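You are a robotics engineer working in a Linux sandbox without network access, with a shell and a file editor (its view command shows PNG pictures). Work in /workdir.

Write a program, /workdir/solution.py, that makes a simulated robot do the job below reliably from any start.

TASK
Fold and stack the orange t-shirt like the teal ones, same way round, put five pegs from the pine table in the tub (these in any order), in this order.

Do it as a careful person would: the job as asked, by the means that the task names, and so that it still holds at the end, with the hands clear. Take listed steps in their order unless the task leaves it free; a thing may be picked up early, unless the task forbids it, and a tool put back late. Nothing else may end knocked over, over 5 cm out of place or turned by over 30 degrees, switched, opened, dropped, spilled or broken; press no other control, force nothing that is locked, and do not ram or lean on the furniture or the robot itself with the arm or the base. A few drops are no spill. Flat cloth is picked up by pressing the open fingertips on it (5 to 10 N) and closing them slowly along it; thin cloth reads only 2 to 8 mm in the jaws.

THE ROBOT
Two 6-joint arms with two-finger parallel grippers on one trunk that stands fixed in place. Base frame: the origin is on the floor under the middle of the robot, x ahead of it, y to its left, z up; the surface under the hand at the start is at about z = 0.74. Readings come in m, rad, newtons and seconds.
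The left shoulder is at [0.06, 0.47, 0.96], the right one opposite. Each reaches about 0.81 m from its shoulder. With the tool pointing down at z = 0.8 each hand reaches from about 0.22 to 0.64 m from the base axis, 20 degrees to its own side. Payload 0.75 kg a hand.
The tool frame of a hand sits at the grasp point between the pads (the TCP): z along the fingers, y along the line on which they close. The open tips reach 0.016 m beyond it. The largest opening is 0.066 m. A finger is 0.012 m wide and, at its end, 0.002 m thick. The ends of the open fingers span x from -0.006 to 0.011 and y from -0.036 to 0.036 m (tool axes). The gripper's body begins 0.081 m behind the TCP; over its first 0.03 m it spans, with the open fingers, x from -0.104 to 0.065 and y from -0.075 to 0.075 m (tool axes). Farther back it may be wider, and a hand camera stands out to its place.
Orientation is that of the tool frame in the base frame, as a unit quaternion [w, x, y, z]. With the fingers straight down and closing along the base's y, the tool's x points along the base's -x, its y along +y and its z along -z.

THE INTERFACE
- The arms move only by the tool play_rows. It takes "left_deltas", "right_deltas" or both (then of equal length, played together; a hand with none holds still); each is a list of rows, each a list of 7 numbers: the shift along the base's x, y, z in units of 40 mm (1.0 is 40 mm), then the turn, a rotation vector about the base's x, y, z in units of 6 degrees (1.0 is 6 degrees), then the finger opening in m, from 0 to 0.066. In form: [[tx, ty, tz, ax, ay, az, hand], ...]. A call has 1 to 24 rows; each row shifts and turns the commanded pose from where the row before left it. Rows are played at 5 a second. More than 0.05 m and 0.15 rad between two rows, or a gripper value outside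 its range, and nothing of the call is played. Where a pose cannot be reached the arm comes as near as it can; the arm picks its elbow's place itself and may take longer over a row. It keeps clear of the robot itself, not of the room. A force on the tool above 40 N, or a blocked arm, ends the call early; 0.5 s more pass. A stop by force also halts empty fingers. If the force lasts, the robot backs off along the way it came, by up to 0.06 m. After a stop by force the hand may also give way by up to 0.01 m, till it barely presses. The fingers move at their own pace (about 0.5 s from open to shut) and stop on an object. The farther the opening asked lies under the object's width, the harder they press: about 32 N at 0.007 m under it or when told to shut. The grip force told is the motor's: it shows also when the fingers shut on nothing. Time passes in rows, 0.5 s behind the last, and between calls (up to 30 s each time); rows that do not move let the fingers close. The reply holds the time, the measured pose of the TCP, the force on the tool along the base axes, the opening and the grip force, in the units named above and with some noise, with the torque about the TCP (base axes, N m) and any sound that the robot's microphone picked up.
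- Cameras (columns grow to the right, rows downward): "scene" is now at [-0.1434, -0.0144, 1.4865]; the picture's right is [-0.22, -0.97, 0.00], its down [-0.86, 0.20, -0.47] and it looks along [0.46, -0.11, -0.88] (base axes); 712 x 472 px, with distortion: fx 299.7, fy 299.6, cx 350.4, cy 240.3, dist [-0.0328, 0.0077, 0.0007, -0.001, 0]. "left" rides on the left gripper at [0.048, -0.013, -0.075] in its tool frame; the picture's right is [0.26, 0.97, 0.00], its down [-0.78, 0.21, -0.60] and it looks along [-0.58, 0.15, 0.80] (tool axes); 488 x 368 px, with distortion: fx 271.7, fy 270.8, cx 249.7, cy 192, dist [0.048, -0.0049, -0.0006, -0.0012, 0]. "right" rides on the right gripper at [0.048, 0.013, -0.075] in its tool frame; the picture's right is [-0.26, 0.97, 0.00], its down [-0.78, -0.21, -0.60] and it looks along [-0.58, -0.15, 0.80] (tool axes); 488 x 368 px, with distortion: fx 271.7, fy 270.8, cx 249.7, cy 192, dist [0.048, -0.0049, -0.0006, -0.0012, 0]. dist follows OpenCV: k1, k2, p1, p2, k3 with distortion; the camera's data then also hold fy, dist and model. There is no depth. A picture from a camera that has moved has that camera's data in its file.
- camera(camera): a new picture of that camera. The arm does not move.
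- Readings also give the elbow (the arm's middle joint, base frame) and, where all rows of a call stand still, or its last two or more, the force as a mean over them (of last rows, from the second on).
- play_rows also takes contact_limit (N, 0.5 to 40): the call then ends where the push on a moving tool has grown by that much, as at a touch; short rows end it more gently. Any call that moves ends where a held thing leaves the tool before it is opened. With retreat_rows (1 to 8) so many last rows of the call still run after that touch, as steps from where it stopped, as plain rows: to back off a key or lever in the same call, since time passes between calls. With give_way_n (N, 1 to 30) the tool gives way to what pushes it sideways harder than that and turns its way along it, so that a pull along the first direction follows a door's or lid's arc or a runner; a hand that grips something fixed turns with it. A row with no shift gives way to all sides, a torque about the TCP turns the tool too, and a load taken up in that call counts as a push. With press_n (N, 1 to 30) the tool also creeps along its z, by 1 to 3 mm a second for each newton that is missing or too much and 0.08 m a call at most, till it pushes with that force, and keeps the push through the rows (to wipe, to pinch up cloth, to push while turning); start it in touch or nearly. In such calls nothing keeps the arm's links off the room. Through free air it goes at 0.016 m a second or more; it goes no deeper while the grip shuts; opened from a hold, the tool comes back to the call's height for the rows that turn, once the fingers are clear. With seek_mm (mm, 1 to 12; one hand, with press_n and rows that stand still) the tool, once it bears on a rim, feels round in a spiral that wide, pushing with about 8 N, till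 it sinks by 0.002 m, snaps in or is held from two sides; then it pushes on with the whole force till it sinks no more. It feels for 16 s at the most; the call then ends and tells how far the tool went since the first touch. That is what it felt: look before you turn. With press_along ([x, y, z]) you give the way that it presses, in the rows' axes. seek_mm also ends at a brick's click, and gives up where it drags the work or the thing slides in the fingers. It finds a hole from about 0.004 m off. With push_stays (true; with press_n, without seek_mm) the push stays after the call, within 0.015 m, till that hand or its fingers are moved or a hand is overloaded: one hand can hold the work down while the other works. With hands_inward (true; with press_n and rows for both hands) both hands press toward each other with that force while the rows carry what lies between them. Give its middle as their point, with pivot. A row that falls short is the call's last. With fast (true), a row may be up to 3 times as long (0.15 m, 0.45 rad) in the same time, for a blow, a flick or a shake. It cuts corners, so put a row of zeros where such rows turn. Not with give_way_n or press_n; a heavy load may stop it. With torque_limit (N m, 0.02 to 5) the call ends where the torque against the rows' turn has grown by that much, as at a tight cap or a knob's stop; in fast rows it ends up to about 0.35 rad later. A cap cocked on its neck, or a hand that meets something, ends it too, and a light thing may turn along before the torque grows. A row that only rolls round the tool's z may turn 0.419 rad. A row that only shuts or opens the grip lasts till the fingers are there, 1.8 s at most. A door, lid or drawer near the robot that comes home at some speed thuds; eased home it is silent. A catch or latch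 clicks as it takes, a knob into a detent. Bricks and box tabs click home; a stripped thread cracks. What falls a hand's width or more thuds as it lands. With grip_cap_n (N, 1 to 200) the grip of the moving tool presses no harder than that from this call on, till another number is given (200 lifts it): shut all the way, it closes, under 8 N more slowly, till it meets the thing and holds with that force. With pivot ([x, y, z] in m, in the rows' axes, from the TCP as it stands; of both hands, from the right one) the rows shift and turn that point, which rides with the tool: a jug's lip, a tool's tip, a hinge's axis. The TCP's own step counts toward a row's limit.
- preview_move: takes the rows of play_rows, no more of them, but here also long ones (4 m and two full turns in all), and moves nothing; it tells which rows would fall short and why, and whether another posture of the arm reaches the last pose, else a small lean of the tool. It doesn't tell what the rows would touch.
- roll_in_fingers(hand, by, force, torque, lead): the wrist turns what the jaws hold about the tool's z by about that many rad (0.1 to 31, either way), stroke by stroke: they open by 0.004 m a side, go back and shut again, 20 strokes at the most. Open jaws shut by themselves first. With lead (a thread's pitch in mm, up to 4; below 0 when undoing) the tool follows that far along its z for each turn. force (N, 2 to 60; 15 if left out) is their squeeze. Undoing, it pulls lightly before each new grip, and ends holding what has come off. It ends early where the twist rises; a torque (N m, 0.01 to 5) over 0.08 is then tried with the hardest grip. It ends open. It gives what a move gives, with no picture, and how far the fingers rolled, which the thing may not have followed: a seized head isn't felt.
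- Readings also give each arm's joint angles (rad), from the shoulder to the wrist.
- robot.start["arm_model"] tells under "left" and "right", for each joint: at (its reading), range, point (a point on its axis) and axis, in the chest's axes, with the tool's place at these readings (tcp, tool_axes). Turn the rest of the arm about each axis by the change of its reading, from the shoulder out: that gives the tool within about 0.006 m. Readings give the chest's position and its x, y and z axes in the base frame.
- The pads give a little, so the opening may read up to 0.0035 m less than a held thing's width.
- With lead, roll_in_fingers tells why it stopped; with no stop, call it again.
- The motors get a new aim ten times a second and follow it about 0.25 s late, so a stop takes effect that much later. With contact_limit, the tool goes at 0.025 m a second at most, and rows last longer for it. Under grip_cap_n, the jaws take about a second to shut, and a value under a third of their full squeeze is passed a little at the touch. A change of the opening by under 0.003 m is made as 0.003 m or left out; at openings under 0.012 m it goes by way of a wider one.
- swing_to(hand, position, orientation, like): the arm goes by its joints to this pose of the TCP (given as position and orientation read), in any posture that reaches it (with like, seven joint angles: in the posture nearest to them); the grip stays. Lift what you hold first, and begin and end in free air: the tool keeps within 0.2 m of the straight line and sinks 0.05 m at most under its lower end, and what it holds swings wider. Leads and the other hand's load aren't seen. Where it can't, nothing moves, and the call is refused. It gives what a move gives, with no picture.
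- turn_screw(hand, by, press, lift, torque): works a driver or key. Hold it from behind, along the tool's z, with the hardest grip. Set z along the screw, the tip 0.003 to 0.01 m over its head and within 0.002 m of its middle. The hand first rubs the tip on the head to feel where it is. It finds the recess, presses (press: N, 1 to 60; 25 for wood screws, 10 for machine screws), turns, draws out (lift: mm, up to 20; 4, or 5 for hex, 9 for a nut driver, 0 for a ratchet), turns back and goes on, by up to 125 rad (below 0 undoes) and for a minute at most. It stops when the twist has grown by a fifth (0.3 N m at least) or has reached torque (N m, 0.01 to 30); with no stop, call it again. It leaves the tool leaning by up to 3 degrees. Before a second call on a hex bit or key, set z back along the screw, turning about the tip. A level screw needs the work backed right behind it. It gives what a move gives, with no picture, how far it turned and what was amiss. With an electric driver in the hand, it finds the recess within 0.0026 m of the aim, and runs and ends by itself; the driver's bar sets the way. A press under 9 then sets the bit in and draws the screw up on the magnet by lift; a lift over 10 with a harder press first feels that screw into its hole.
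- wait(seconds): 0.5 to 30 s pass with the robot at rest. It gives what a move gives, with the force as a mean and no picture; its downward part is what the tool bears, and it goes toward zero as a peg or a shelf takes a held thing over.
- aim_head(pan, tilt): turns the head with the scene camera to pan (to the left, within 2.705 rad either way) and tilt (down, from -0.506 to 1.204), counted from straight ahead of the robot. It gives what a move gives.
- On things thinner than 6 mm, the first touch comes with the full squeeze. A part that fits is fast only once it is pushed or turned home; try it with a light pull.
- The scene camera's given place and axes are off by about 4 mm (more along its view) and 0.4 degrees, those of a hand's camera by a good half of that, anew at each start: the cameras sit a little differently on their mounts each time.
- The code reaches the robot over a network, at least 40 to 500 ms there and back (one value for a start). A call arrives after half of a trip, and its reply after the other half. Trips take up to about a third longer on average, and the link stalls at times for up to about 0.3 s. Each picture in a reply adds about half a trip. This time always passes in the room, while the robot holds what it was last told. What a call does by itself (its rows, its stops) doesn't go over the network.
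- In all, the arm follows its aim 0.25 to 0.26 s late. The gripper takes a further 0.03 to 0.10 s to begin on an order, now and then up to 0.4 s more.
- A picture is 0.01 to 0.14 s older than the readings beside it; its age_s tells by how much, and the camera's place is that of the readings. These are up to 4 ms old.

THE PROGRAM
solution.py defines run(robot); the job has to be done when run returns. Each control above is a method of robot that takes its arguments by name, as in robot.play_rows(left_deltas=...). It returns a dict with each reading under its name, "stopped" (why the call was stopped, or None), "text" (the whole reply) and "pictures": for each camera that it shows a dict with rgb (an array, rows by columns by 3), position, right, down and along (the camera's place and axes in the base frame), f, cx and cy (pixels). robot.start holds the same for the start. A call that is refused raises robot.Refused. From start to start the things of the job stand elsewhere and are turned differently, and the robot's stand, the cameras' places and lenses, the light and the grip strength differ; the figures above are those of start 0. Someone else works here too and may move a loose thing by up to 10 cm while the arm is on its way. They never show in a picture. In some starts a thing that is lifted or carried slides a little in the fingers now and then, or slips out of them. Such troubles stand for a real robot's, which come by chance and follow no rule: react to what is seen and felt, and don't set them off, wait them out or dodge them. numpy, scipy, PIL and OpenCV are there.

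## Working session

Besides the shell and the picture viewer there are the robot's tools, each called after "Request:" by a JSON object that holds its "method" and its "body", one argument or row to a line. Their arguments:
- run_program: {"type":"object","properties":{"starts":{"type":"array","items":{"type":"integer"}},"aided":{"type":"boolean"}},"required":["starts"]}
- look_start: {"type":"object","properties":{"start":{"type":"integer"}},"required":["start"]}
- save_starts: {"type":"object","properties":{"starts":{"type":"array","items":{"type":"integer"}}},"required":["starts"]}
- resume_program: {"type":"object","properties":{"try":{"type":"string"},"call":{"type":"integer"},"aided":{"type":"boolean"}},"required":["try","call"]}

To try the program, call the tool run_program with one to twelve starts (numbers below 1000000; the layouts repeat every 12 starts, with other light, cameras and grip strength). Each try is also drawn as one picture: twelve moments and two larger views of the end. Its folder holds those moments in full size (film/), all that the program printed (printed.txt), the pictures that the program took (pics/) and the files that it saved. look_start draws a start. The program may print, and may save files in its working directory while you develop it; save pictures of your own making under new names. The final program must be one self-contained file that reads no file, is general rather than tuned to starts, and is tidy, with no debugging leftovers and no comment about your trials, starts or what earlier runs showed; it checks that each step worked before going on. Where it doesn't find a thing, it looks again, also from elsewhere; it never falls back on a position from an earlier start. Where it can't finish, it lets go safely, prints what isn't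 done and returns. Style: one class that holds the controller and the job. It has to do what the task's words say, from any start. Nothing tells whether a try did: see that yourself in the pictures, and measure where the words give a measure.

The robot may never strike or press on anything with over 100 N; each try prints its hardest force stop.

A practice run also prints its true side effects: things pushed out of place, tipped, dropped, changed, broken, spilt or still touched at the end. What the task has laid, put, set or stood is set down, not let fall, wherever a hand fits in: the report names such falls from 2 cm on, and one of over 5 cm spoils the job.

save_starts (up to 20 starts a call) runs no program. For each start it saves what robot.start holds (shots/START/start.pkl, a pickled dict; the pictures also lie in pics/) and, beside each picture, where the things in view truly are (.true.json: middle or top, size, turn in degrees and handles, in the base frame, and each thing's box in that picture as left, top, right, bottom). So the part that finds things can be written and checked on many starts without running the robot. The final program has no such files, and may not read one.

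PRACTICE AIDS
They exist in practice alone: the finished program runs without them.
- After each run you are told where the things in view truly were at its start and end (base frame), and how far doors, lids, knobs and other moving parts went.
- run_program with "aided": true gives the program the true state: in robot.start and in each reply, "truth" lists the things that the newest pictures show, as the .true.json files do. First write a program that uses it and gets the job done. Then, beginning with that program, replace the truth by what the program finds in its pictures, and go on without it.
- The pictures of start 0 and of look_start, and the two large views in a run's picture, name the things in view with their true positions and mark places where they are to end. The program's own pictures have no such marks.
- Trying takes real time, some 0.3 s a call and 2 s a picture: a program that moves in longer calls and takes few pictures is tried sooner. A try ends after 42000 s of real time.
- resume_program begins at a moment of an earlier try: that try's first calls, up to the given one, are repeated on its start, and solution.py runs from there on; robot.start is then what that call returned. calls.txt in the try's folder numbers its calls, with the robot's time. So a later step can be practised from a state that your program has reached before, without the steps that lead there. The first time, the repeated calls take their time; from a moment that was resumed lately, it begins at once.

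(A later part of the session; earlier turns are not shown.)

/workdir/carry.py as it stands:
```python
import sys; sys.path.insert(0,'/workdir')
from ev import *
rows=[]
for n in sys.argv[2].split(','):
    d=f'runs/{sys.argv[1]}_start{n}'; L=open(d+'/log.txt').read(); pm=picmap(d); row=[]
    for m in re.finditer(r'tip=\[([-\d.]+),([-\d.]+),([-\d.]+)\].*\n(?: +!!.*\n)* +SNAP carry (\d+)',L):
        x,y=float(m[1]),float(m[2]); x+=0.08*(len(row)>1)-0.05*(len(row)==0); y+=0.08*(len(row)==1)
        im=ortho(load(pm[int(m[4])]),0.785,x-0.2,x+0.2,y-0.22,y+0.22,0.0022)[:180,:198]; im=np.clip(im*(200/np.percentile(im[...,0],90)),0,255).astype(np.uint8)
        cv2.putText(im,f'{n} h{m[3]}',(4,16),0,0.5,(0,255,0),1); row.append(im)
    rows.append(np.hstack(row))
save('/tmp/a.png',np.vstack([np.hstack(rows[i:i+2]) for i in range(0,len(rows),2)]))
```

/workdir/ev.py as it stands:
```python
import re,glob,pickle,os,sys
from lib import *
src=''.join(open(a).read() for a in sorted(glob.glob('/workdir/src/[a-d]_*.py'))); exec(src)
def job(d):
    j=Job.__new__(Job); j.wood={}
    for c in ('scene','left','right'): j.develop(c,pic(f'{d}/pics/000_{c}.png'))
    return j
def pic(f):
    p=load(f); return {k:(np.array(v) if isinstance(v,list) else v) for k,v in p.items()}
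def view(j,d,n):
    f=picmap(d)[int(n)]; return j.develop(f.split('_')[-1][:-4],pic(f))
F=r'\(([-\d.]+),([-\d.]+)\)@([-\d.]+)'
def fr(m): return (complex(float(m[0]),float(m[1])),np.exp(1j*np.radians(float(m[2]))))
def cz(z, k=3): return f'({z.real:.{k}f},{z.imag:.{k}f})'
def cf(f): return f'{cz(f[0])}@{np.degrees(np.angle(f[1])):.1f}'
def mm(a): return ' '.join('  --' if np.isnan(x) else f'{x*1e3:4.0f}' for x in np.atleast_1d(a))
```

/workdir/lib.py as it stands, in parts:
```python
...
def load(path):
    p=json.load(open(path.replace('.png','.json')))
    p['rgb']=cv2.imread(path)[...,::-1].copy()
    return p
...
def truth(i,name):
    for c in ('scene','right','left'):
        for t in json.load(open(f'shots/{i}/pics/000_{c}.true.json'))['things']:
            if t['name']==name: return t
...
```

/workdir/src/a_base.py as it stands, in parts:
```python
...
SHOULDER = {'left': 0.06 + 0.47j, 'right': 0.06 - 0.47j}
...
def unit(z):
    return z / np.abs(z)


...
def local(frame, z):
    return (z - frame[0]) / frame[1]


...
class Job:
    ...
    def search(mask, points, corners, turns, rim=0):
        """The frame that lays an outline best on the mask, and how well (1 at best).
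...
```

View /tmp/a.png

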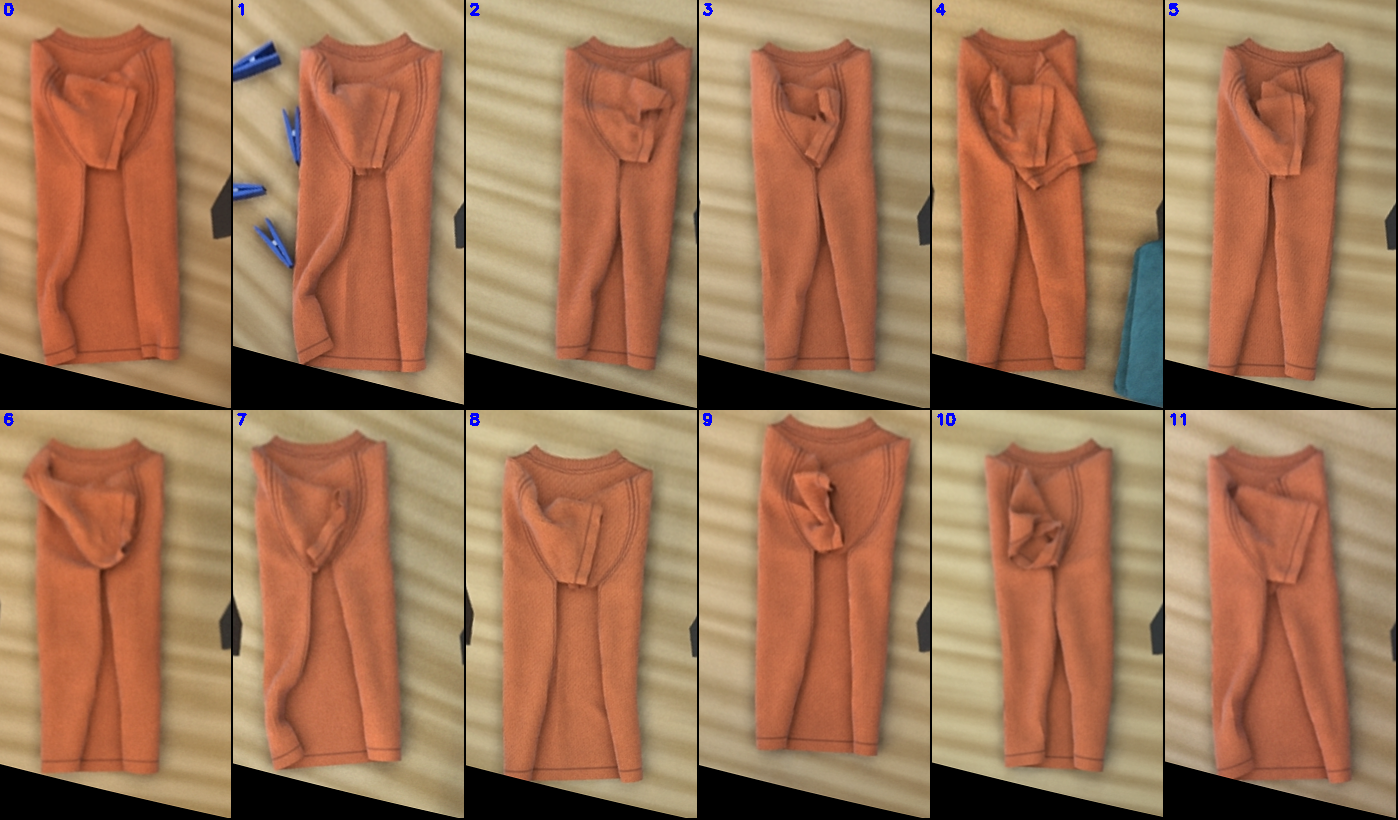

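View /tmp/b.png

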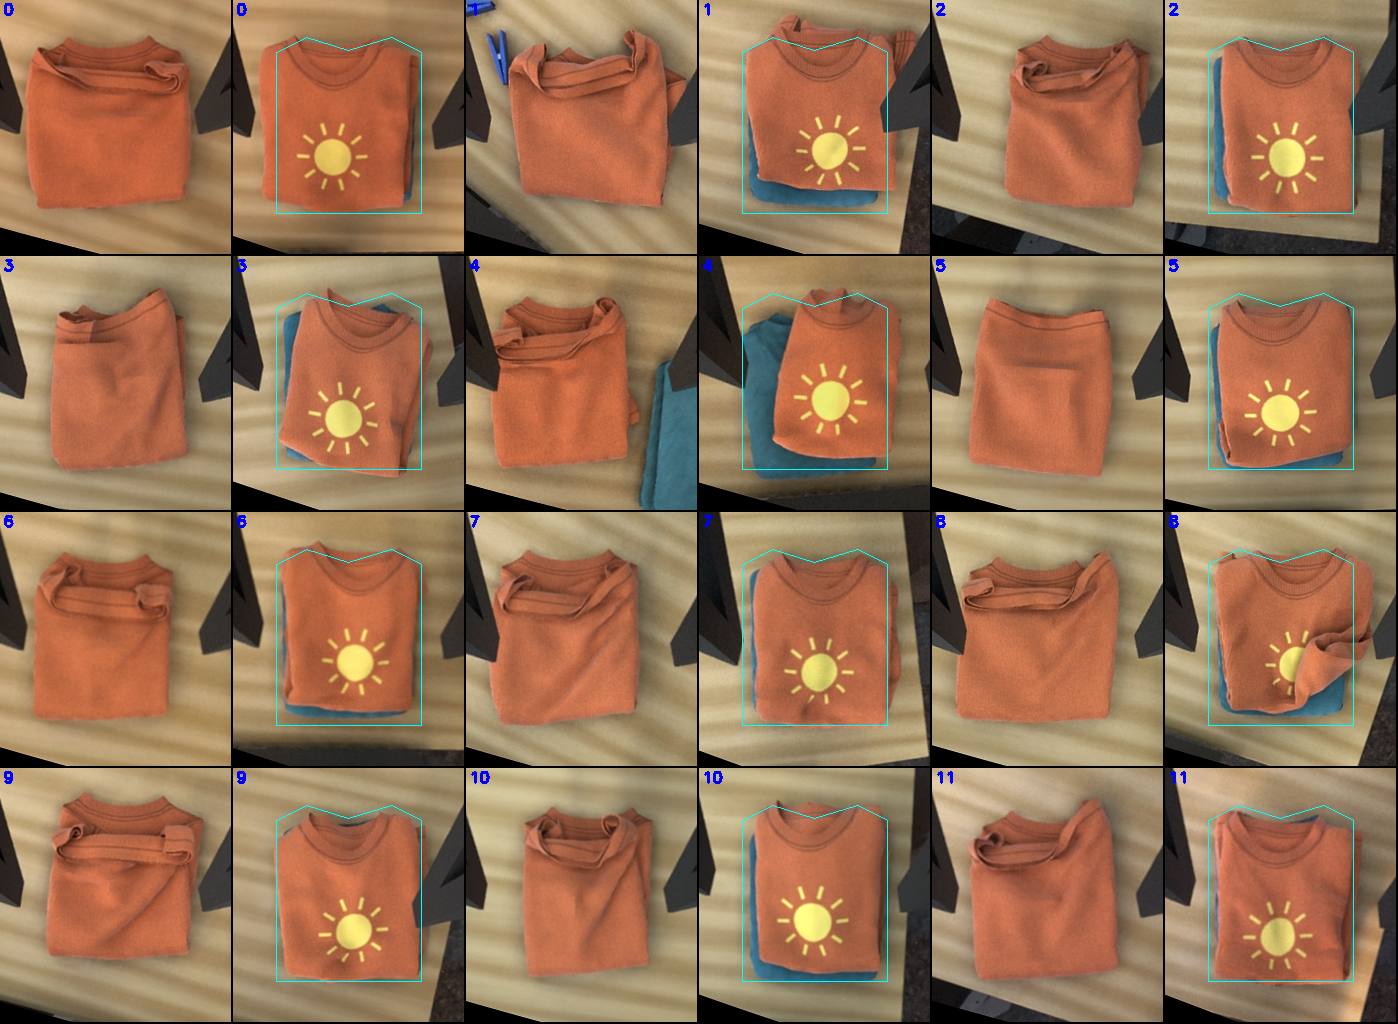

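```bash
cd /workdir; python3 rep.py 016 end; python3 rep.py 016 side; python3 rep.py 016 top; cat shots/0/pics/000_scene.true.json | python3 -c "
import json,sys
for t in json.load(sys.stdin)['things']:
    if 'shirt' in t['name']: print(t)"
```

```text
0 pile 7,-7 1.1 edges near/far/r/l 16,-3,16,17 rot -3 size 195,190 top 35 hem-neck -5,-11 neck v 25 |  [7.0, -8.0] 0.75 0.65
1 pile -4,10 2.1 edges near/far/r/l 39,33,-29,-40 rot -9 size 208,178 top 36 hem-neck 28,16 neck v -10 |  [15.0, -23.0] 0.66 0.26
2 pile 9,1 1.4 edges near/far/r/l 11,-3,-3,-28 rot 2 size 201,163 top 41 hem-neck -29,-42 neck v -6 |  [5.0, -7.0] 0.68 0.29
3 pile 8,-1 1.5 edges near/far/r/l 12,-22,1,-22 rot -12 size 181,166 top 39 hem-neck 6,-55 neck v -20 |  [-10.0, -10.0] 0.56 0.45
4 pile -28,16 4.8 edges near/far/r/l 50,34,-15,-78 rot -14 size 198,126 top 42 hem-neck -41,-32 neck v -43 |    FIND #98 scene orange None 0.29 0.47
5 pile -16,8 3.4 edges near/far/r/l 34,11,-0,-26 rot -1 size 192,163 top 49 hem-neck -50,-1 neck v 5 |  [-5.0, -19.0] 0.54 0.42
6 pile -10,-4 0.9 edges near/far/r/l 28,9,7,-13 rot -0 size 195,169 top 46 hem-neck 1,-20 neck v -10 |  [-1.0, -14.0] 0.57 0.50
7 pile 13,-1 1.0 edges near/far/r/l 4,-9,7,-22 rot -2 size 202,160 top 49 hem-neck -32,-29 neck v -2 |  [-1.0, -7.0] 0.72 0.29
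8 pile -3,17 1.2 edges near/far/r/l 56,9,-12,-23 rot 2 size 167,178 top 64 hem-neck 0,-4 neck v -19 |    FIND #101 scene orange None 0.63 0.18
9 pile 12,-4 2.0 edges near/far/r/l 8,-19,1,-7 rot 1 size 187,181 top 38 hem-neck -23,-17 neck v 6 |  [-9.0, -13.0] 0.65 0.47
10 pile -8,3 0.8 edges near/far/r/l 34,11,3,-23 rot -1 size 191,163 top 40 hem-neck -15,-33 neck v 4 |  [-7.0, -14.0] 0.59 0.31
11 pile 6,2 0.9 edges near/far/r/l 4,-8,5,-11 rot -3 size 202,173 top 40 hem-neck 11,-16 neck v 8 |    FIND #95 scene orange None 0.86 0.16
0 | z19/08 o12.2 si [-2,-10,0] hem -52,159 cuff 42,245 neck 443,-7 | z27/29 o12.0 si [-2,-11,-18] hem -50,68 cuff 39,-38 neck 445,-3
1 | z16/12 o10.4 si [-10,10,0] hem -82,171 cuff 46,252 neck 429,17 | z26/28 o12.1 si [-0,-14,-11] hem -63,71 cuff 20,-23 neck 432,9
2 | z13/22 o7.5 si [-21,-11,0] hem -54,166 cuff 86,252 neck 449,2 sl [-13,-19,0] hem -56,165 cuff 80,252 neck 449,-1 | z28/31 o7.8 si [-9,-22,-20] hem -54,55 cuff 74,-52 neck 451,-4
3 | z18/1 o7.3 si [-15,-11,0] hem -61,164 cuff 84,250 neck 437,1 sl [-12,-11,0] hem -62,164 cuff 81,251 neck 441,-0 | z29/31 o8.3 si [-12,-10,-16] hem -61,60 cuff 58,-18 neck 444,2
4 | z14/15 o12.2 si [-22,1,0] hem -57,168 cuff -79,258 neck 435,6 sl [-20,-1,0] hem -55,168 cuff -79,258 neck 435,6 | z28/33 o11.8 si [-16,1,-16] hem -58,70 cuff -89,-23 neck 437,5
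5 | z11/21 o11.8 si [-16,-15,0] hem -40,166 cuff -16,254 neck 433,2 | z28/29 o12.0 si [-12,-9,0] hem -49,64 cuff -33,-11 neck 435,-1
6 | z13/19 o8.4 si [-9,-7,0] hem -61,163 cuff 41,250 neck 437,-2 | z25/28 o8.1 si [-11,-8,-22] hem -53,53 cuff 41,-39 neck 441,4
7 | z18/15 o8.3 si [-9,-20,0] hem -58,164 cuff 72,253 neck 451,2 | z26/3 o7.7 si [-8,-11,-25] hem -64,63 cuff 67,-25 neck 455,3
8 | z19/09 o12.5 si [14,-7,0] hem -81,172 cuff 42,256 neck 429,3 | z27/3 o12.0 si [3,-6,-10] hem -69,88 cuff 37,-15 neck 428,14
9 | z18/18 o12.3 si [-0,-12,0] hem -77,166 cuff 46,257 neck 452,7 sl [0,-10,0] hem -80,164 cuff 42,255 neck 452,6 | z29/31 o12.0 si [0,-14,0] hem -75,66 cuff 28,18 neck 456,8
10 | z17/23 o8.1 si [-19,-13,0] hem -48,166 cuff 89,250 neck 439,-0 sl [-15,-16,0] hem -46,166 cuff 87,250 neck 440,-1 | z28/29 o8.4 si [-11,-21,-16] hem -47,46 cuff 72,18 neck 444,-5
11 | z1/21 o7.8 si [-23,28,0] hem -86,165 cuff 90,247 neck 435,-6 | z29/29 o8.4 si [-17,8,-10] hem -70,68 cuff 47,-54 neck 443,-7
0 true -20,-31 seen  (-20,-29) [9, 22] neck 443,-3 | hem-neck -42,-44 -12,57 neck 440,-8 corners 245,-101 432,-100 436,78 236,85
1 true -17,-24 seen  (0,-15) [0, 4] neck 433,15 | hem-neck 33,-21 -6,82 neck 417,-12 corners 234,-82 441,-65 416,110 240,97
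2 true -24,-2 seen  (-21,-2) [6, 22] neck 451,-3 | hem-neck -23,-51 -42,72 neck 443,-10 corners 241,-74 436,-91 439,81 243,79
3 true -15,-23 seen  (-12,-18) [5, 12] neck 444,4 | hem-neck 14,-44 -27,68 neck 432,-9 corners 246,-87 461,-60 430,69 235,77
4 true -9,-31 seen  (-15,-25) [8, 23] neck 438,5 | hem-neck -24,-48 -55,69 neck 435,-0 corners 239,-72 450,-55 431,80 233,83
5 true 1,-25 seen  (-1,-21) [13, 23] neck 435,-1 | hem-neck -20,-64 6,62 neck 424,-5 corners 428,-77 442,73 236,86 226,-78
6 true -15,-17 seen  (-15,-15) [10, 23] neck 441,4 | hem-neck -66,-43 -27,46 neck 434,-4 corners 237,-79 423,-93 448,51 233,85
7 true -30,-21 seen  (-27,-21) [8, 15] neck 456,1 | hem-neck -29,-64 -23,53 neck 444,-6 corners 243,-78 434,-98 439,75 240,86
8 true -7,-10 seen  (-11,-12) [9, 22] neck 429,11 | hem-neck 17,-75 -41,63 neck 426,14 corners 236,-82 451,-75 419,102 233,106
9 true -41,-9 seen  (-34,-10) [9, 21] neck 457,6 | hem-neck -66,-68 -51,61 neck 442,2 corners 252,-91 426,-103 441,83 239,87
10 true -13,-22 seen  (-16,-17) [3, 21] neck 443,-2 | hem-neck -28,-34 -26,62 neck 436,-11 corners 244,-74 428,-89 431,79 233,80
11 true -24,9 seen  (-24,7) [12, 14] neck 441,-7 | hem-neck 23,-40 -35,72 neck 434,-13 corners 240,-84 460,-71 432,76 237,82
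{'name': 'orange t-shirt', 'centre': [0.441, -0.265, 0.742], 'corners': [[0.228, -0.454, 0.742], [0.582, -0.504, 0.743], [0.529, -0.001, 0.743], [0.193, -0.123, 0.742]], 'top_z': 0.747, 'own_corners': [[0.228, -0.454, 0.742], [0.193, -0.123, 0.742], [0.529, -0.001, 0.743], [0.582, -0.504, 0.743]], 'lies_open': 1.0, 'neck': [0.643, -0.243, 0.742], 'box': [297, 131, 467, 248]}
```

```bash
cd /workdir; awk '/SNAP packet/ {p=1} p' runs/016_start8/log.txt | head -48 | cut -c1-200
```

```text
   SNAP packet 77 (0.058,-0.242)@9.2
watch     #78 t=116/1264 r tip=[0.371,-0.644,0.321] lag=[-1,0,-3] L=28 F=[-17,8,-9] o=65.6 g=0 
   FIND #79 right teal (0.043,-0.736)@17.3 mid (0.365,-0.636) [-8.0, -8.0] 0.75 0.87
pinch     #80 t=121/1268 r tip=[0.295,-0.208,0.05] lag=[7,5,-1] L=2 F=[2,2,6] o=49.6 g=0 
   PEEK #81 right orange 24 [0, 22] (-7.4,-1.2)
pinch     #82 t=122/1269 r tip=[0.287,-0.209,0.045] lag=[7,5,0] L=2 F=[3,1,6] o=49.6 g=0 
press     #83 t=123/1288 r tip=[0.29,-0.206,0.007] lag=[6,4,-5] L=2 F=[-9,-8,18] o=49.1 g=0 
pinch     #84 t=126/1365 r tip=[0.293,-0.205,0.005] lag=[3,3,-4] L=1 F=[2,0,12] o=3.4 g=31 
pinch     #85 t=127/1391 r tip=[0.289,-0.209,0.009] lag=[8,8,0] L=3 F=[-1,0,-9] o=3.2 g=31 
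stack     #86 t=128/1410 r tip=[0.29,-0.208,0.025] lag=[7,6,0] L=3 F=[-1,-2,-10] o=3.2 g=31 
stack     #87 t=131/1490 r tip=[0.64,-0.149,0.076] lag=[2,3,8] L=24 F=[-24,-11,3] o=3.2 g=31 
   SNAP carry 88
   SHIRT carry own (0.706,0.328,0.009) (0.669,0.496,0.009) (0.638,0.386,0.008) (0.643,0.435,0.021) neck (0.664,0.424,0.001) top 0.105 mid (0.678,0.407,0.036)
stack     #90 t=138/1673 r tip=[0.636,-0.608,0.079] lag=[2,0,9] L=6 F=[-2,0,-8] o=3.0 g=31 
   SNAP carry 91
   SHIRT carry own (0.555,0.012,0.008) (0.712,0.030,0.008) (0.608,0.068,0.015) (0.658,0.052,0.022) neck (0.648,0.056,0.002) top 0.107 mid (0.626,0.023,0.037)
stack     #92 t=142/1769 r tip=[0.409,-0.627,0.088] lag=[6,-3,2] L=1 F=[14,-6,-4] o=3.0 g=31 
   SNAP carry 93
   SHIRT carry own (0.460,0.038,0.008) (0.491,-0.082,0.008) (0.498,0.026,0.018) (0.488,-0.027,0.021) neck (0.557,-0.002,0.008) top 0.115 mid (0.458,-0.001,0.045)
stack     #94 t=144/1817 r tip=[0.309,-0.656,0.069] lag=[5,-5,-2] L=1 F=[11,-6,-6] o=3.0 g=31 
   SNAP carry 95
   SHIRT carry own (0.465,0.075,0.041) (0.439,-0.070,0.013) (0.411,0.028,0.047) (0.401,-0.028,0.052) neck (0.465,-0.004,0.037) top 0.104 mid (0.367,-0.000,0.056)
stack     #96 t=145/1852 r tip=[0.284,-0.663,0.063] lag=[6,-4,-3] L=1 F=[12,-7,-6] o=3.0 g=31 
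   SNAP carry 97
   SHIRT carry own (0.443,0.080,0.054) (0.439,-0.077,0.031) (0.386,0.030,0.047) (0.376,-0.027,0.052) neck (0.443,-0.002,0.047) top 0.104 mid (0.342,-0.000,0.056)
let_go    #98 t=146/1886 r tip=[0.283,-0.664,0.063] lag=[7,-4,-3] L=0 F=[10,-8,-4] o=35.0 g=0 
let_go    #99 t=147/1901 r tip=[0.288,-0.668,0.126] lag=[2,1,-6] L=1 F=[1,2,-10] o=35.0 g=0 
park      #100 t=150/1903 r tip=[0.26,-0.479,0.289] lag=[0,-1,-9] L=1 F=[1,-1,-9] o=65.9 g=0 
   FIND #101 scene orange None 0.63 0.18
   SHIRT end own (0.443,0.080,0.054) (0.439,-0.077,0.031) (0.386,0.030,0.047) (0.376,-0.027,0.052) neck (0.443,-0.002,0.047) top 0.106 mid (0.342,-0.000,0.055)
   CORNERS end (0.311,-0.089,0.065) (0.443,-0.088,0.022) (0.445,0.099,0.052) (0.243,0.079,0.060)
   PILE (0.335,0.017,0.031) 1.2
   PILE (0.335,0.023,0.010) -0.8
watch     #102 t=152/1905 r tip=[0.37,-0.643,0.321] lag=[-1,-1,-2] L=28 F=[-15,7,-8] o=65.9 g=0 
   FIND #103 right orange (0.072,-0.777)@21.9 mid (0.385,-0.651) [3.0, -17.0] 0.54 0.55
park      #104 t=154/1907 r tip=[0.259,-0.479,0.285] lag=[1,-1,-5] L=1 F=[11,-3,6] o=65.9 g=0 
   NOTE #105 scene tub 0.704+0.300j 0.61 1.00
take_peg  #106 t=158/1910 l tip=[0.389,0.178,0.119] lag=[0,5,1] L=2 F=[-9,8,0] o=65.9 g=0 
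take_peg  #107 t=160/1911 l tip=[0.383,0.184,0.046] lag=[7,-1,4] L=2 F=[4,-2,5] o=65.9 g=0 
   NOTE #108 peg 2 (-10+2j)
take_peg  #109 t=161/1913 l tip=[0.372,0.187,0.025] lag=[7,-1,3] L=2 F=[4,-3,5] o=49.9 g=0 
take_peg  #110 t=162/1913 l tip=[0.38,0.186,0.005] lag=[3,-1,2] L=2 F=[-11,8,6] o=49.9 g=0 
take_peg  #111 t=163/1915 l tip=[0.381,0.185,0.005] lag=[2,0,3] L=2 F=[-11,9,5] o=16.3 g=31 
take_peg  #112 t=164/1916 l tip=[0.381,0.185,0.005] lag=[2,0,3] L=2 F=[-12,8,5] o=16.3 g=31 
take_peg  #113 t=165/1917 l tip=[0.383,0.184,0.087] lag=[0,1,3] L=2 F=[-2,2,-8] o=16.3 g=31 
store_peg #114 t=168/1920 l tip=[0.709,0.268,0.09] lag=[3,-3,10] L=30 F=[-28,10,0] o=16.3 g=31 
   PEEK #115 left white 65 [12, 17] (-21.8,-0.6)
   NOTE #115 tub (-22-1j) 17 12
```

```bash
cd /workdir; python3 carry.py 016 0,3,4,5,6,8,9,11; python3 - <<'E'
import re,glob,numpy as np
P=lambda l:[np.array(eval(x)) for x in re.findall(r'\([-\d.]+,[-\d.]+,[-\d.]+\)',l)]
for n in range(12):
    L=open(f'runs/016_start{n}/log.txt').read().split('\n')
    m=[re.search(r'\(([-\d.]+),([-\d.]+)\)@([-\d.]+)',l) for l in L if 'scene teal' in l][-1]
    o=complex(float(m[1]),float(m[2])); d=np.exp(1j*np.radians(float(m[3]))); out=[]
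    for k,l in enumerate(L):
        if 'SHIRT carry' in l:
            t=[x for x in L[k-4:k] if 'tip=' in x][-1]; tip=eval(re.search(r'tip=(\S+)',t)[1]); z=(complex(*tip[:2])-o)/d; p=P(l)
            out.append(f'h {z.real*1e3:.0f},{z.imag*1e3:.0f} m {p[5][0]*1e3:.0f},{p[5][1]*1e3:.0f} n {p[4][0]*1e3:.0f},{p[4][1]*1e3:.0f}')
    print(n,' | '.join(out[1:3]+out[4:]))
E
```

```text
0 h 658,-1 m 658,67 n 654,176 | h 382,1 m 453,5 n 558,9 | h 254,6 m 342,13 n 452,17
1 h 641,-21 m 660,44 n 651,139 | h 387,3 m 457,-3 n 549,18 | h 260,6 m 353,-10 n 450,-0
2 h 655,-1 m 662,66 n 651,174 | h 382,3 m 459,-9 n 566,-8 | h 252,-0 m 340,-13 n 451,-5
3 h 595,59 m 581,116 n 540,213 | h 363,-39 m 435,-34 n 523,-14 | h 247,2 m 330,-10 n 439,-20
4 h 643,-5 m 658,30 n 694,-9 | h 379,1 m 435,-41 n 505,-88 | h 251,2 m 334,-23 n 454,-26
5 h 660,24 m 644,79 n 652,87 | h 380,2 m 444,-10 n 500,-28 | h 251,-2 m 330,-1 n 433,13
6 h 652,-8 m 655,63 n 652,169 | h 381,-1 m 448,-9 n 548,-18 | h 251,1 m 338,-8 n 443,-14
7 h 644,3 m 631,57 n 637,37 | h 380,2 m 449,-18 n 523,-43 | h 249,-0 m 334,-9 n 450,-3
8 h 605,-43 m 626,23 n 648,56 | h 383,5 m 458,-1 n 557,-2 | h 253,6 m 342,-0 n 443,-2
9 h 573,-31 m 583,26 n 597,132 | h 374,-13 m 448,-20 n 539,-10 | h 252,-1 m 339,-10 n 437,2
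10 h 642,-5 m 649,66 n 670,105 | h 383,0 m 458,-18 n 528,-30 | h 253,3 m 345,-11 n 453,7
11 h 615,-23 m 625,33 n 627,132 | h 383,4 m 448,-4 n 550,-0 | h 251,2 m 326,-0 n 434,9
```

View /tmp/a.png

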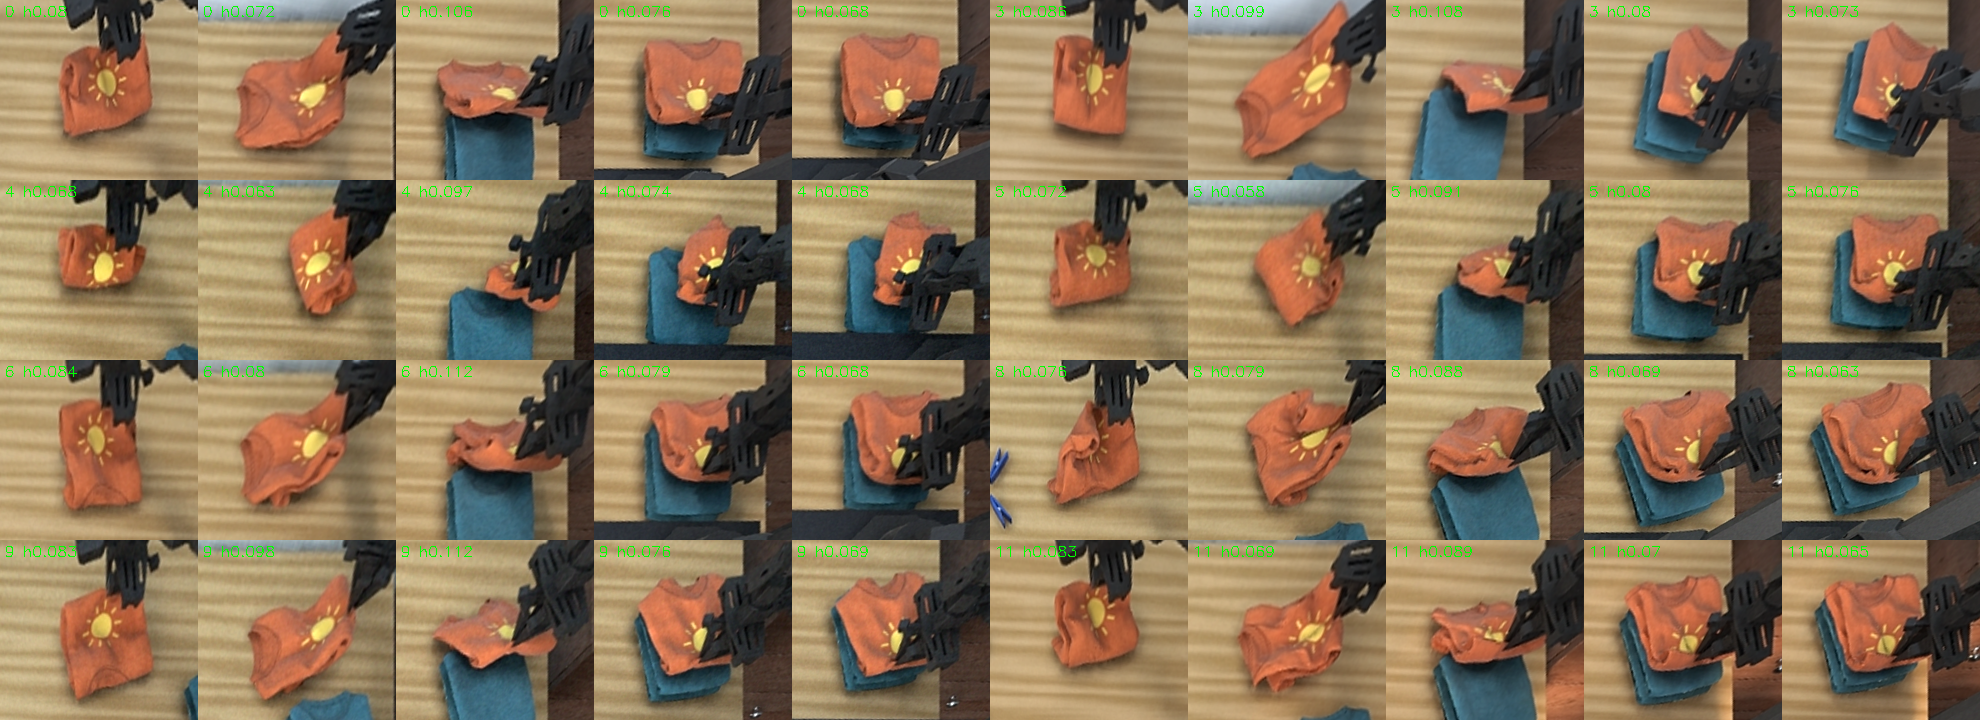

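```bash
cd /workdir; awk '/scene tub/ {p=1} p' runs/016_start8/log.txt | grep -E "set_peg|store_peg|tub" | head -34 | cut -c1-120; echo; awk '/scene tub/ {p=1} p' runs/016_start5/log.txt | grep -B6 -A12 -m1 "^slide" | cut -c1-150; grep -h "teal" runs/016_start0/printed.txt | cut -c1-300
```

```text
   NOTE #105 scene tub 0.704+0.300j 0.61 1.00
store_peg #114 t=168/1920 l tip=[0.709,0.268,0.09] lag=[3,-3,10] L=30 F=[-28,10,0] o=16.3 g=31 
   NOTE #115 tub (-22-1j) 17 12
   NOTE #116 scene tub 0.706+0.300j 0.57 0.75
set_peg   #117 t=170/1923 l tip=[0.701,0.308,0.04] lag=[7,-2,15] L=25 F=[7,-3,5] o=16.3 g=31 
set_peg   #118 t=171/1924 l tip=[0.71,0.306,0.035] lag=[1,-3,9] L=26 F=[-29,10,3] o=16.3 g=31 
set_peg   #119 t=172/1926 l tip=[0.703,0.305,0.013] lag=[5,-2,10] L=26 F=[8,-2,8] o=16.3 g=31 
set_peg   #120 t=173/1927 l tip=[0.703,0.305,0.013] lag=[5,-1,10] L=26 F=[-6,2,0] o=26.2 g=0 
set_peg   #121 t=174/1929 l tip=[0.689,0.3,0.091] lag=[7,2,22] L=25 F=[15,-4,-6] o=26.2 g=0 
   NOTE #123 scene tub 0.704+0.300j 0.49 1.00
store_peg #132 t=192/1945 l tip=[0.712,0.266,0.09] lag=[1,0,10] L=31 F=[-21,7,2] o=15.8 g=31 
   NOTE #133 tub (-22-1j) 17 3
store_peg #134 t=195/1950 l tip=[0.295,0.496,0.103] lag=[5,4,-3] L=2 F=[12,1,-5] o=15.8 g=31 
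   NOTE #135 scene tub 0.704+0.300j 0.49 1.00
store_peg #136 t=198/1955 l tip=[0.707,0.261,0.089] lag=[5,4,11] L=30 F=[-28,11,0] o=15.8 g=31 
   NOTE #137 tub (-20-1j) 16 8
set_peg   #138 t=200/1957 l tip=[0.68,0.302,0.041] lag=[6,-2,14] L=19 F=[6,-2,5] o=15.8 g=31 
set_peg   #139 t=201/1958 l tip=[0.688,0.299,0.034] lag=[1,0,9] L=20 F=[-29,7,4] o=15.8 g=31 
set_peg   #140 t=202/1959 l tip=[0.681,0.301,0.01] lag=[6,-1,13] L=19 F=[12,-4,8] o=15.8 g=31 
set_peg   #141 t=203/1961 l tip=[0.681,0.301,0.01] lag=[6,-2,13] L=19 F=[-18,4,1] o=25.8 g=0 
set_peg   #142 t=205/1963 l tip=[0.677,0.303,0.097] lag=[4,-2,15] L=19 F=[-4,1,-8] o=25.8 g=0 
   NOTE #144 scene tub 0.700+0.301j 0.46 1.00
store_peg #153 t=221/1981 l tip=[0.708,0.268,0.089] lag=[1,0,11] L=29 F=[-26,9,2] o=15.8 g=31 
   NOTE #154 tub (-21-1j) 17 4
store_peg #155 t=225/1986 l tip=[0.294,0.495,0.102] lag=[6,5,-2] L=2 F=[12,3,-6] o=15.8 g=31 
   NOTE #156 scene tub 0.700+0.301j 0.46 1.00
store_peg #157 t=228/1991 l tip=[0.704,0.262,0.089] lag=[5,5,11] L=29 F=[-29,12,0] o=15.8 g=31 
   NOTE #158 tub (-19-1j) 16 9
set_peg   #159 t=230/1993 l tip=[0.658,0.298,0.041] lag=[7,-2,14] L=13 F=[0,0,4] o=15.8 g=31 
set_peg   #160 t=231/1994 l tip=[0.666,0.295,0.039] lag=[2,0,8] L=14 F=[-20,6,2] o=15.8 g=30 
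set_peg   #161 t=232/1995 l tip=[0.665,0.297,0.023] lag=[1,-1,3] L=15 F=[22,-6,12] o=15.7 g=31 
set_peg   #162 t=234/1997 l tip=[0.666,0.297,0.023] lag=[1,-1,3] L=15 F=[18,-5,0] o=25.8 g=0 
set_peg   #163 t=235/1998 l tip=[0.66,0.298,0.102] lag=[3,-2,14] L=13 F=[-4,0,-7] o=25.8 g=0 
   NOTE #165 scene tub 0.700+0.301j 0.45 0.97

set_peg   #169 t=234/2084 l tip=[0.589,0.38,0.111] lag=[15,-3,33] L=14 F=[1,-1,-9] o=26.5 g=0 
park      #170 t=237/2086 l tip=[0.245,0.481,0.259] lag=[15,-1,21] L=1 F=[11,0,3] o=65.5 g=0 
   NOTE #171 scene tub 0.580+0.386j 0.42 0.97
take_peg  #172 t=241/2089 l tip=[0.693,0.168,0.09] lag=[16,-2,30] L=44 F=[-20,10,3] o=65.5 g=0 
take_peg  #173 t=242/2090 l tip=[0.693,0.167,0.031] lag=[16,-1,19] L=45 F=[-13,7,20] o=65.7 g=0 
   NOTE #174 peg 1 (-2-7j)
slide     #175 t=246/2093 l tip=[0.73,0.138,0.034] lag=[0,0,0] L=49 F=[8,-4,-1] o=29.5 g=0 stopped in row 13 (left hand): the force on the tool passed
   !! left hand out of reach, approached as far as the arm can: row 13 (row 13: joint 2 at its end (1 is at the shoulder); short by 0.005 m and 0.0 ra
press     #176 t=247/2094 l tip=[0.737,0.139,0.047] lag=[0,0,0] L=51 F=[-10,4,1] o=29.5 g=0 stopped in row 2 (left hand): the force on the tool passed
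   !! left hand out of reach, approached as far as the arm can: row 1 (row 1: joint 2 at its end (1 is at the shoulder); short by 0.004 m and 0.0 rad)
press     #177 t=247/2094 l tip=[0.74,0.137,0.052] lag=[-3,2,-9] L=52 F=[6,-1,5] o=29.5 g=0 
slide     #181 t=252/2098 l tip=[0.656,0.185,0.04] lag=[0,0,0] L=49 F=[14,-2,-14] o=29.5 g=0 
   !! left hand out of reach, approached as far as the arm can: row 1 (row 1: the arm can't take that pose from this posture; short by 0.017 m and 0.0
slide     #182 t=253/2099 l tip=[0.649,0.186,0.069] lag=[7,-1,1] L=49 F=[0,-2,-9] o=29.5 g=0 
park      #183 t=256/2101 l tip=[0.266,0.475,0.306] lag=[-6,5,-26] L=2 F=[10,-1,3] o=65.7 g=0 
   NOTE #184 scene tub 0.580+0.386j 0.42 0.97
take_peg  #185 t=260/2104 l tip=[0.715,0.161,0.138] lag=[-4,5,-18] L=45 F=[-24,13,0] o=65.7 g=0 
take_peg  #186 t=261/2105 l tip=[0.713,0.162,0.065] lag=[-2,4,-15] L=45 F=[3,-2,5] o=65.7 g=0 
   NOTE #187 peg 1 (-5-7j)
```

```bash
cd /workdir; python3 - <<'E'
from ev import *
P=lambda l:[np.array(eval(x)) for x in re.findall(r'\([-\d.]+,[-\d.]+,[-\d.]+\)',l)]
for n in range(12):
    L=open(f'runs/016_start{n}/log.txt').read().split('\n')
    f=fr([re.search(F,l) for l in L if 'scene teal' in l][-1].groups())
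    T=[t for t in json.load(open(f'shots/{n}/pics/000_scene.true.json'))['things'] if t['name'].startswith('folded')]
    T.sort(key=lambda t:-t['centre'][2])
    E=sorted((l for l in L if 'PILE' in l),key=lambda l:-P(l)[0][2])
    tub=truth(n,'tub') or [t for t in json.load(open(f'shots/{n}/pics/000_scene.true.json'))['things'] if 'tub' in t['name']][0]
    tb=[complex(l.split()[4]) for l in L if 'scene tub' in l]
    print(n,*[cz(1e3*(local(f,complex(*t['centre'][:2]))-.3375),0)+f"{t['yaw']+90-np.degrees(np.angle(f[1])):.1f}->"+cz(1e3*(complex(*P(e)[0][:2])-.3375),0)+e.split()[-1] for t,e in zip(T,E)],'tub r',round(abs(tb[0]-SHOULDER['left']),3),'moved',cz(1e3*(tb[-1]-tb[0])/unit(tb[0]-SHOULDER['left']),0))
print(T[0],tub)
E
```

```text
0 tub r 0.712 moved (-61,6)
1 tub r 0.704 moved (-31,11)
2 tub r 0.555 moved (-2,-1)
3 tub r 0.641 moved (-28,5)
4 (-6,7)0.8->(-28,16)4.8 (-8,8)-1.2->(-14,11)-0.2 tub r 0.692 moved (-37,-5)
5 tub r 0.531 moved (-4,0)
6 tub r 0.71 moved (-46,-5)
7 tub r 0.684 moved (-45,-3)
8 tub r 0.666 moved (-4,1)
9 tub r 0.433 moved (1,0)
10 tub r 0.702 moved (-42,18)
11 tub r 0.692 moved (-39,3)Traceback (most recent call last):
  File "<stdin>", line 12, in <module>
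IndexError: list index out of range
```

```bash
cd /workdir; for n in 5 4 8 1; do echo == $n; grep -E "stopped|!!|^park" runs/016_start$n/log.txt | awk '/^park/ {l=$0; if (f) print l; f=0; next} {if(!f) print l; f=1; print}' | cut -c1-175 | head -14; done; grep -l swing_to runs/*/solution.py | head -3
```

```text
== 5
park      #111 t=163/2008 l tip=[0.256,0.479,0.282] lag=[4,1,-2] L=1 F=[11,-1,3] o=65.9 g=0 
   !! left hand out of reach, approached as far as the arm can: row 1 (row 1: the arm can't take that pose from this posture; short by 0.0 m and 0.07 rad)
park      #128 t=186/2031 l tip=[0.243,0.482,0.259] lag=[17,-2,21] L=1 F=[12,-1,3] o=65.7 g=0 
park      #170 t=237/2086 l tip=[0.245,0.481,0.259] lag=[15,-1,21] L=1 F=[11,0,3] o=65.5 g=0 
slide     #175 t=246/2093 l tip=[0.73,0.138,0.034] lag=[0,0,0] L=49 F=[8,-4,-1] o=29.5 g=0 stopped in row 13 (left hand): the force on the tool passed its limit at 41 N (the r
   !! left hand out of reach, approached as far as the arm can: row 13 (row 13: joint 2 at its end (1 is at the shoulder); short by 0.005 m and 0.0 rad)
press     #176 t=247/2094 l tip=[0.737,0.139,0.047] lag=[0,0,0] L=51 F=[-10,4,1] o=29.5 g=0 stopped in row 2 (left hand): the force on the tool passed its limit at 40 N (the r
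   !! left hand out of reach, approached as far as the arm can: row 1 (row 1: joint 2 at its end (1 is at the shoulder); short by 0.004 m and 0.0 rad)
   !! left hand out of reach, approached as far as the arm can: row 1 (row 1: the arm can't take that pose from this posture; short by 0.017 m and 0.035 rad)
park      #183 t=256/2101 l tip=[0.266,0.475,0.306] lag=[-6,5,-26] L=2 F=[10,-1,3] o=65.7 g=0 
park      #183 t=256/2101 l tip=[0.266,0.475,0.306] lag=[-6,5,-26] L=2 F=[10,-1,3] o=65.7 g=0 
slide     #188 t=265/2108 l tip=[0.745,0.133,0.075] lag=[0,0,0] L=53 F=[14,-8,0] o=29.5 g=0 stopped in row 13 (left hand): the force on the tool passed its limit at 40 N (the 
   !! left hand out of reach, approached as far as the arm can: row 1 (row 1: joint 2 at its end (1 is at the shoulder); short by 0.014 m and 0.017 rad)
park      #196 t=277/2118 l tip=[0.257,0.481,0.264] lag=[3,-1,16] L=2 F=[7,-1,-5] o=65.7 g=0 
== 4
park      #54 t=93/899 r tip=[0.254,-0.477,0.289] lag=[6,-3,-9] L=2 F=[10,0,7] o=65.6 g=0 
pinch     #60 t=103/979 l tip=[0.249,-0.128,0.015] lag=[0,0,0] L=26 F=[2,-2,-1] o=36.8 g=0 stopped in row 4 (left hand): the force on the tool passed its limit at 48 N (the re
pinch     #60 t=103/979 r tip=[0.28,-0.249,0.007] lag=[0,0,0] L=26 F=[0,0,-2] o=15.7 g=0 stopped in row 4 (left hand): the force on the tool passed its limit at 48 N (the read
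park      #71 t=122/1378 l tip=[0.263,0.476,0.295] lag=[-3,4,-15] L=1 F=[3,-1,-9] o=65.9 g=0 
park      #101 t=178/2230 r tip=[0.264,-0.478,0.277] lag=[-4,-2,3] L=1 F=[9,2,5] o=65.9 g=0 
   !! left hand out of reach, approached as far as the arm can: row 3 (row 3: the arm would meet the robot's body; short by 0.006 m and 0.0 rad)
park      #119 t=202/2253 l tip=[0.26,0.475,0.275] lag=[0,5,5] L=1 F=[11,-1,4] o=65.9 g=0 
== 8
park      #50 t=76/756 r tip=[0.259,-0.481,0.284] lag=[1,1,-4] L=1 F=[9,2,6] o=65.9 g=0 
   !! left hand out of reach, approached as far as the arm can: row 1 (row 1: the arm would meet the robot's body; short by 0.004 m and 0.0 rad)
   !! left hand out of reach, approached as far as the arm can: row 1 (row 1: the arm would meet the robot's body; short by 0.014 m and 0.0 rad)
   !! left hand out of reach, approached as far as the arm can: row 1 (row 1: the arm would meet the robot's body; short by 0.014 m and 0.0 rad)
   !! left hand out of reach, approached as far as the arm can: row 1 (row 1: the arm would meet the robot's body; short by 0.019 m and 0.017 rad)
park      #74 t=110/1259 l tip=[0.259,0.477,0.285] lag=[1,3,-5] L=1 F=[1,-1,-8] o=65.9 g=0 
park      #164 t=238/2000 l tip=[0.256,0.477,0.283] lag=[4,3,-3] L=2 F=[11,-1,4] o=65.8 g=0 
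take_peg  #173 t=249/2010 l tip=[0.581,0.059,0.014] lag=[0,0,0] L=23 F=[-1,2,-1] o=0.0 g=24 stopped in row 3 (left hand): the force on the tool passed its limit at 40 N (the r
park      #176 t=256/2014 l tip=[0.262,0.475,0.297] lag=[-2,5,-17] L=1 F=[11,0,5] o=65.9 g=0 
== 1
park      #52 t=86/896 r tip=[0.257,-0.477,0.284] lag=[3,-3,-4] L=1 F=[10,0,7] o=65.7 g=0 
   !! left hand out of reach, approached as far as the arm can: row 1 (row 1: the arm would meet the robot's body; short by 0.04 m and 0.035 rad)
   !! left hand out of reach, approached as far as the arm can: row 1 (row 1: the arm would meet the robot's body; short by 0.045 m and 0.017 rad)
   !! left hand out of reach, approached as far as the arm can: row 1 (row 1: the arm would meet the robot's body; short by 0.019 m and 0.0 rad)
   !! left hand out of reach, approached as far as the arm can: row 1 (row 1: the arm would meet the robot's body; short by 0.017 m and 0.017 rad)
   !! left hand out of reach, approached as far as the arm can: row 1 (row 1: the arm would meet the robot's body; short by 0.017 m and 0.017 rad)
   !! left hand out of reach, approached as far as the arm can: row 1 (row 1: the arm would meet the robot's body; short by 0.017 m and 0.017 rad)
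   !! left hand out of reach, approached as far as the arm can: row 1 (row 1: the arm would meet the robot's body; short by 0.018 m and 0.017 rad)
   !! left hand out of reach, approached as far as the arm can: row 1 (row 1: the arm would meet the robot's body; short by 0.016 m and 0.0 rad)
park      #77 t=118/977 l tip=[0.261,0.476,0.288] lag=[-1,4,-8] L=2 F=[-7,0,-7] o=66.1 g=0 
park      #93 t=148/1176 r tip=[0.258,-0.478,0.285] lag=[2,-2,-5] L=1 F=[10,-1,8] o=66.1 g=0 
   !! left hand out of reach, approached as far as the arm can: row 22 (row 22: the arm would meet the robot's body; short by 0.012 m and 0.0 rad)
   !! left hand out of reach, approached as far as the arm can: row 1 (row 1: the arm would meet the robot's body; short by 0.025 m and 0.017 rad)
   !! left hand out of reach, approached as far as the arm can: row 1 (row 1: the arm would meet the robot's body; short by 0.018 m and 0.017 rad)
```

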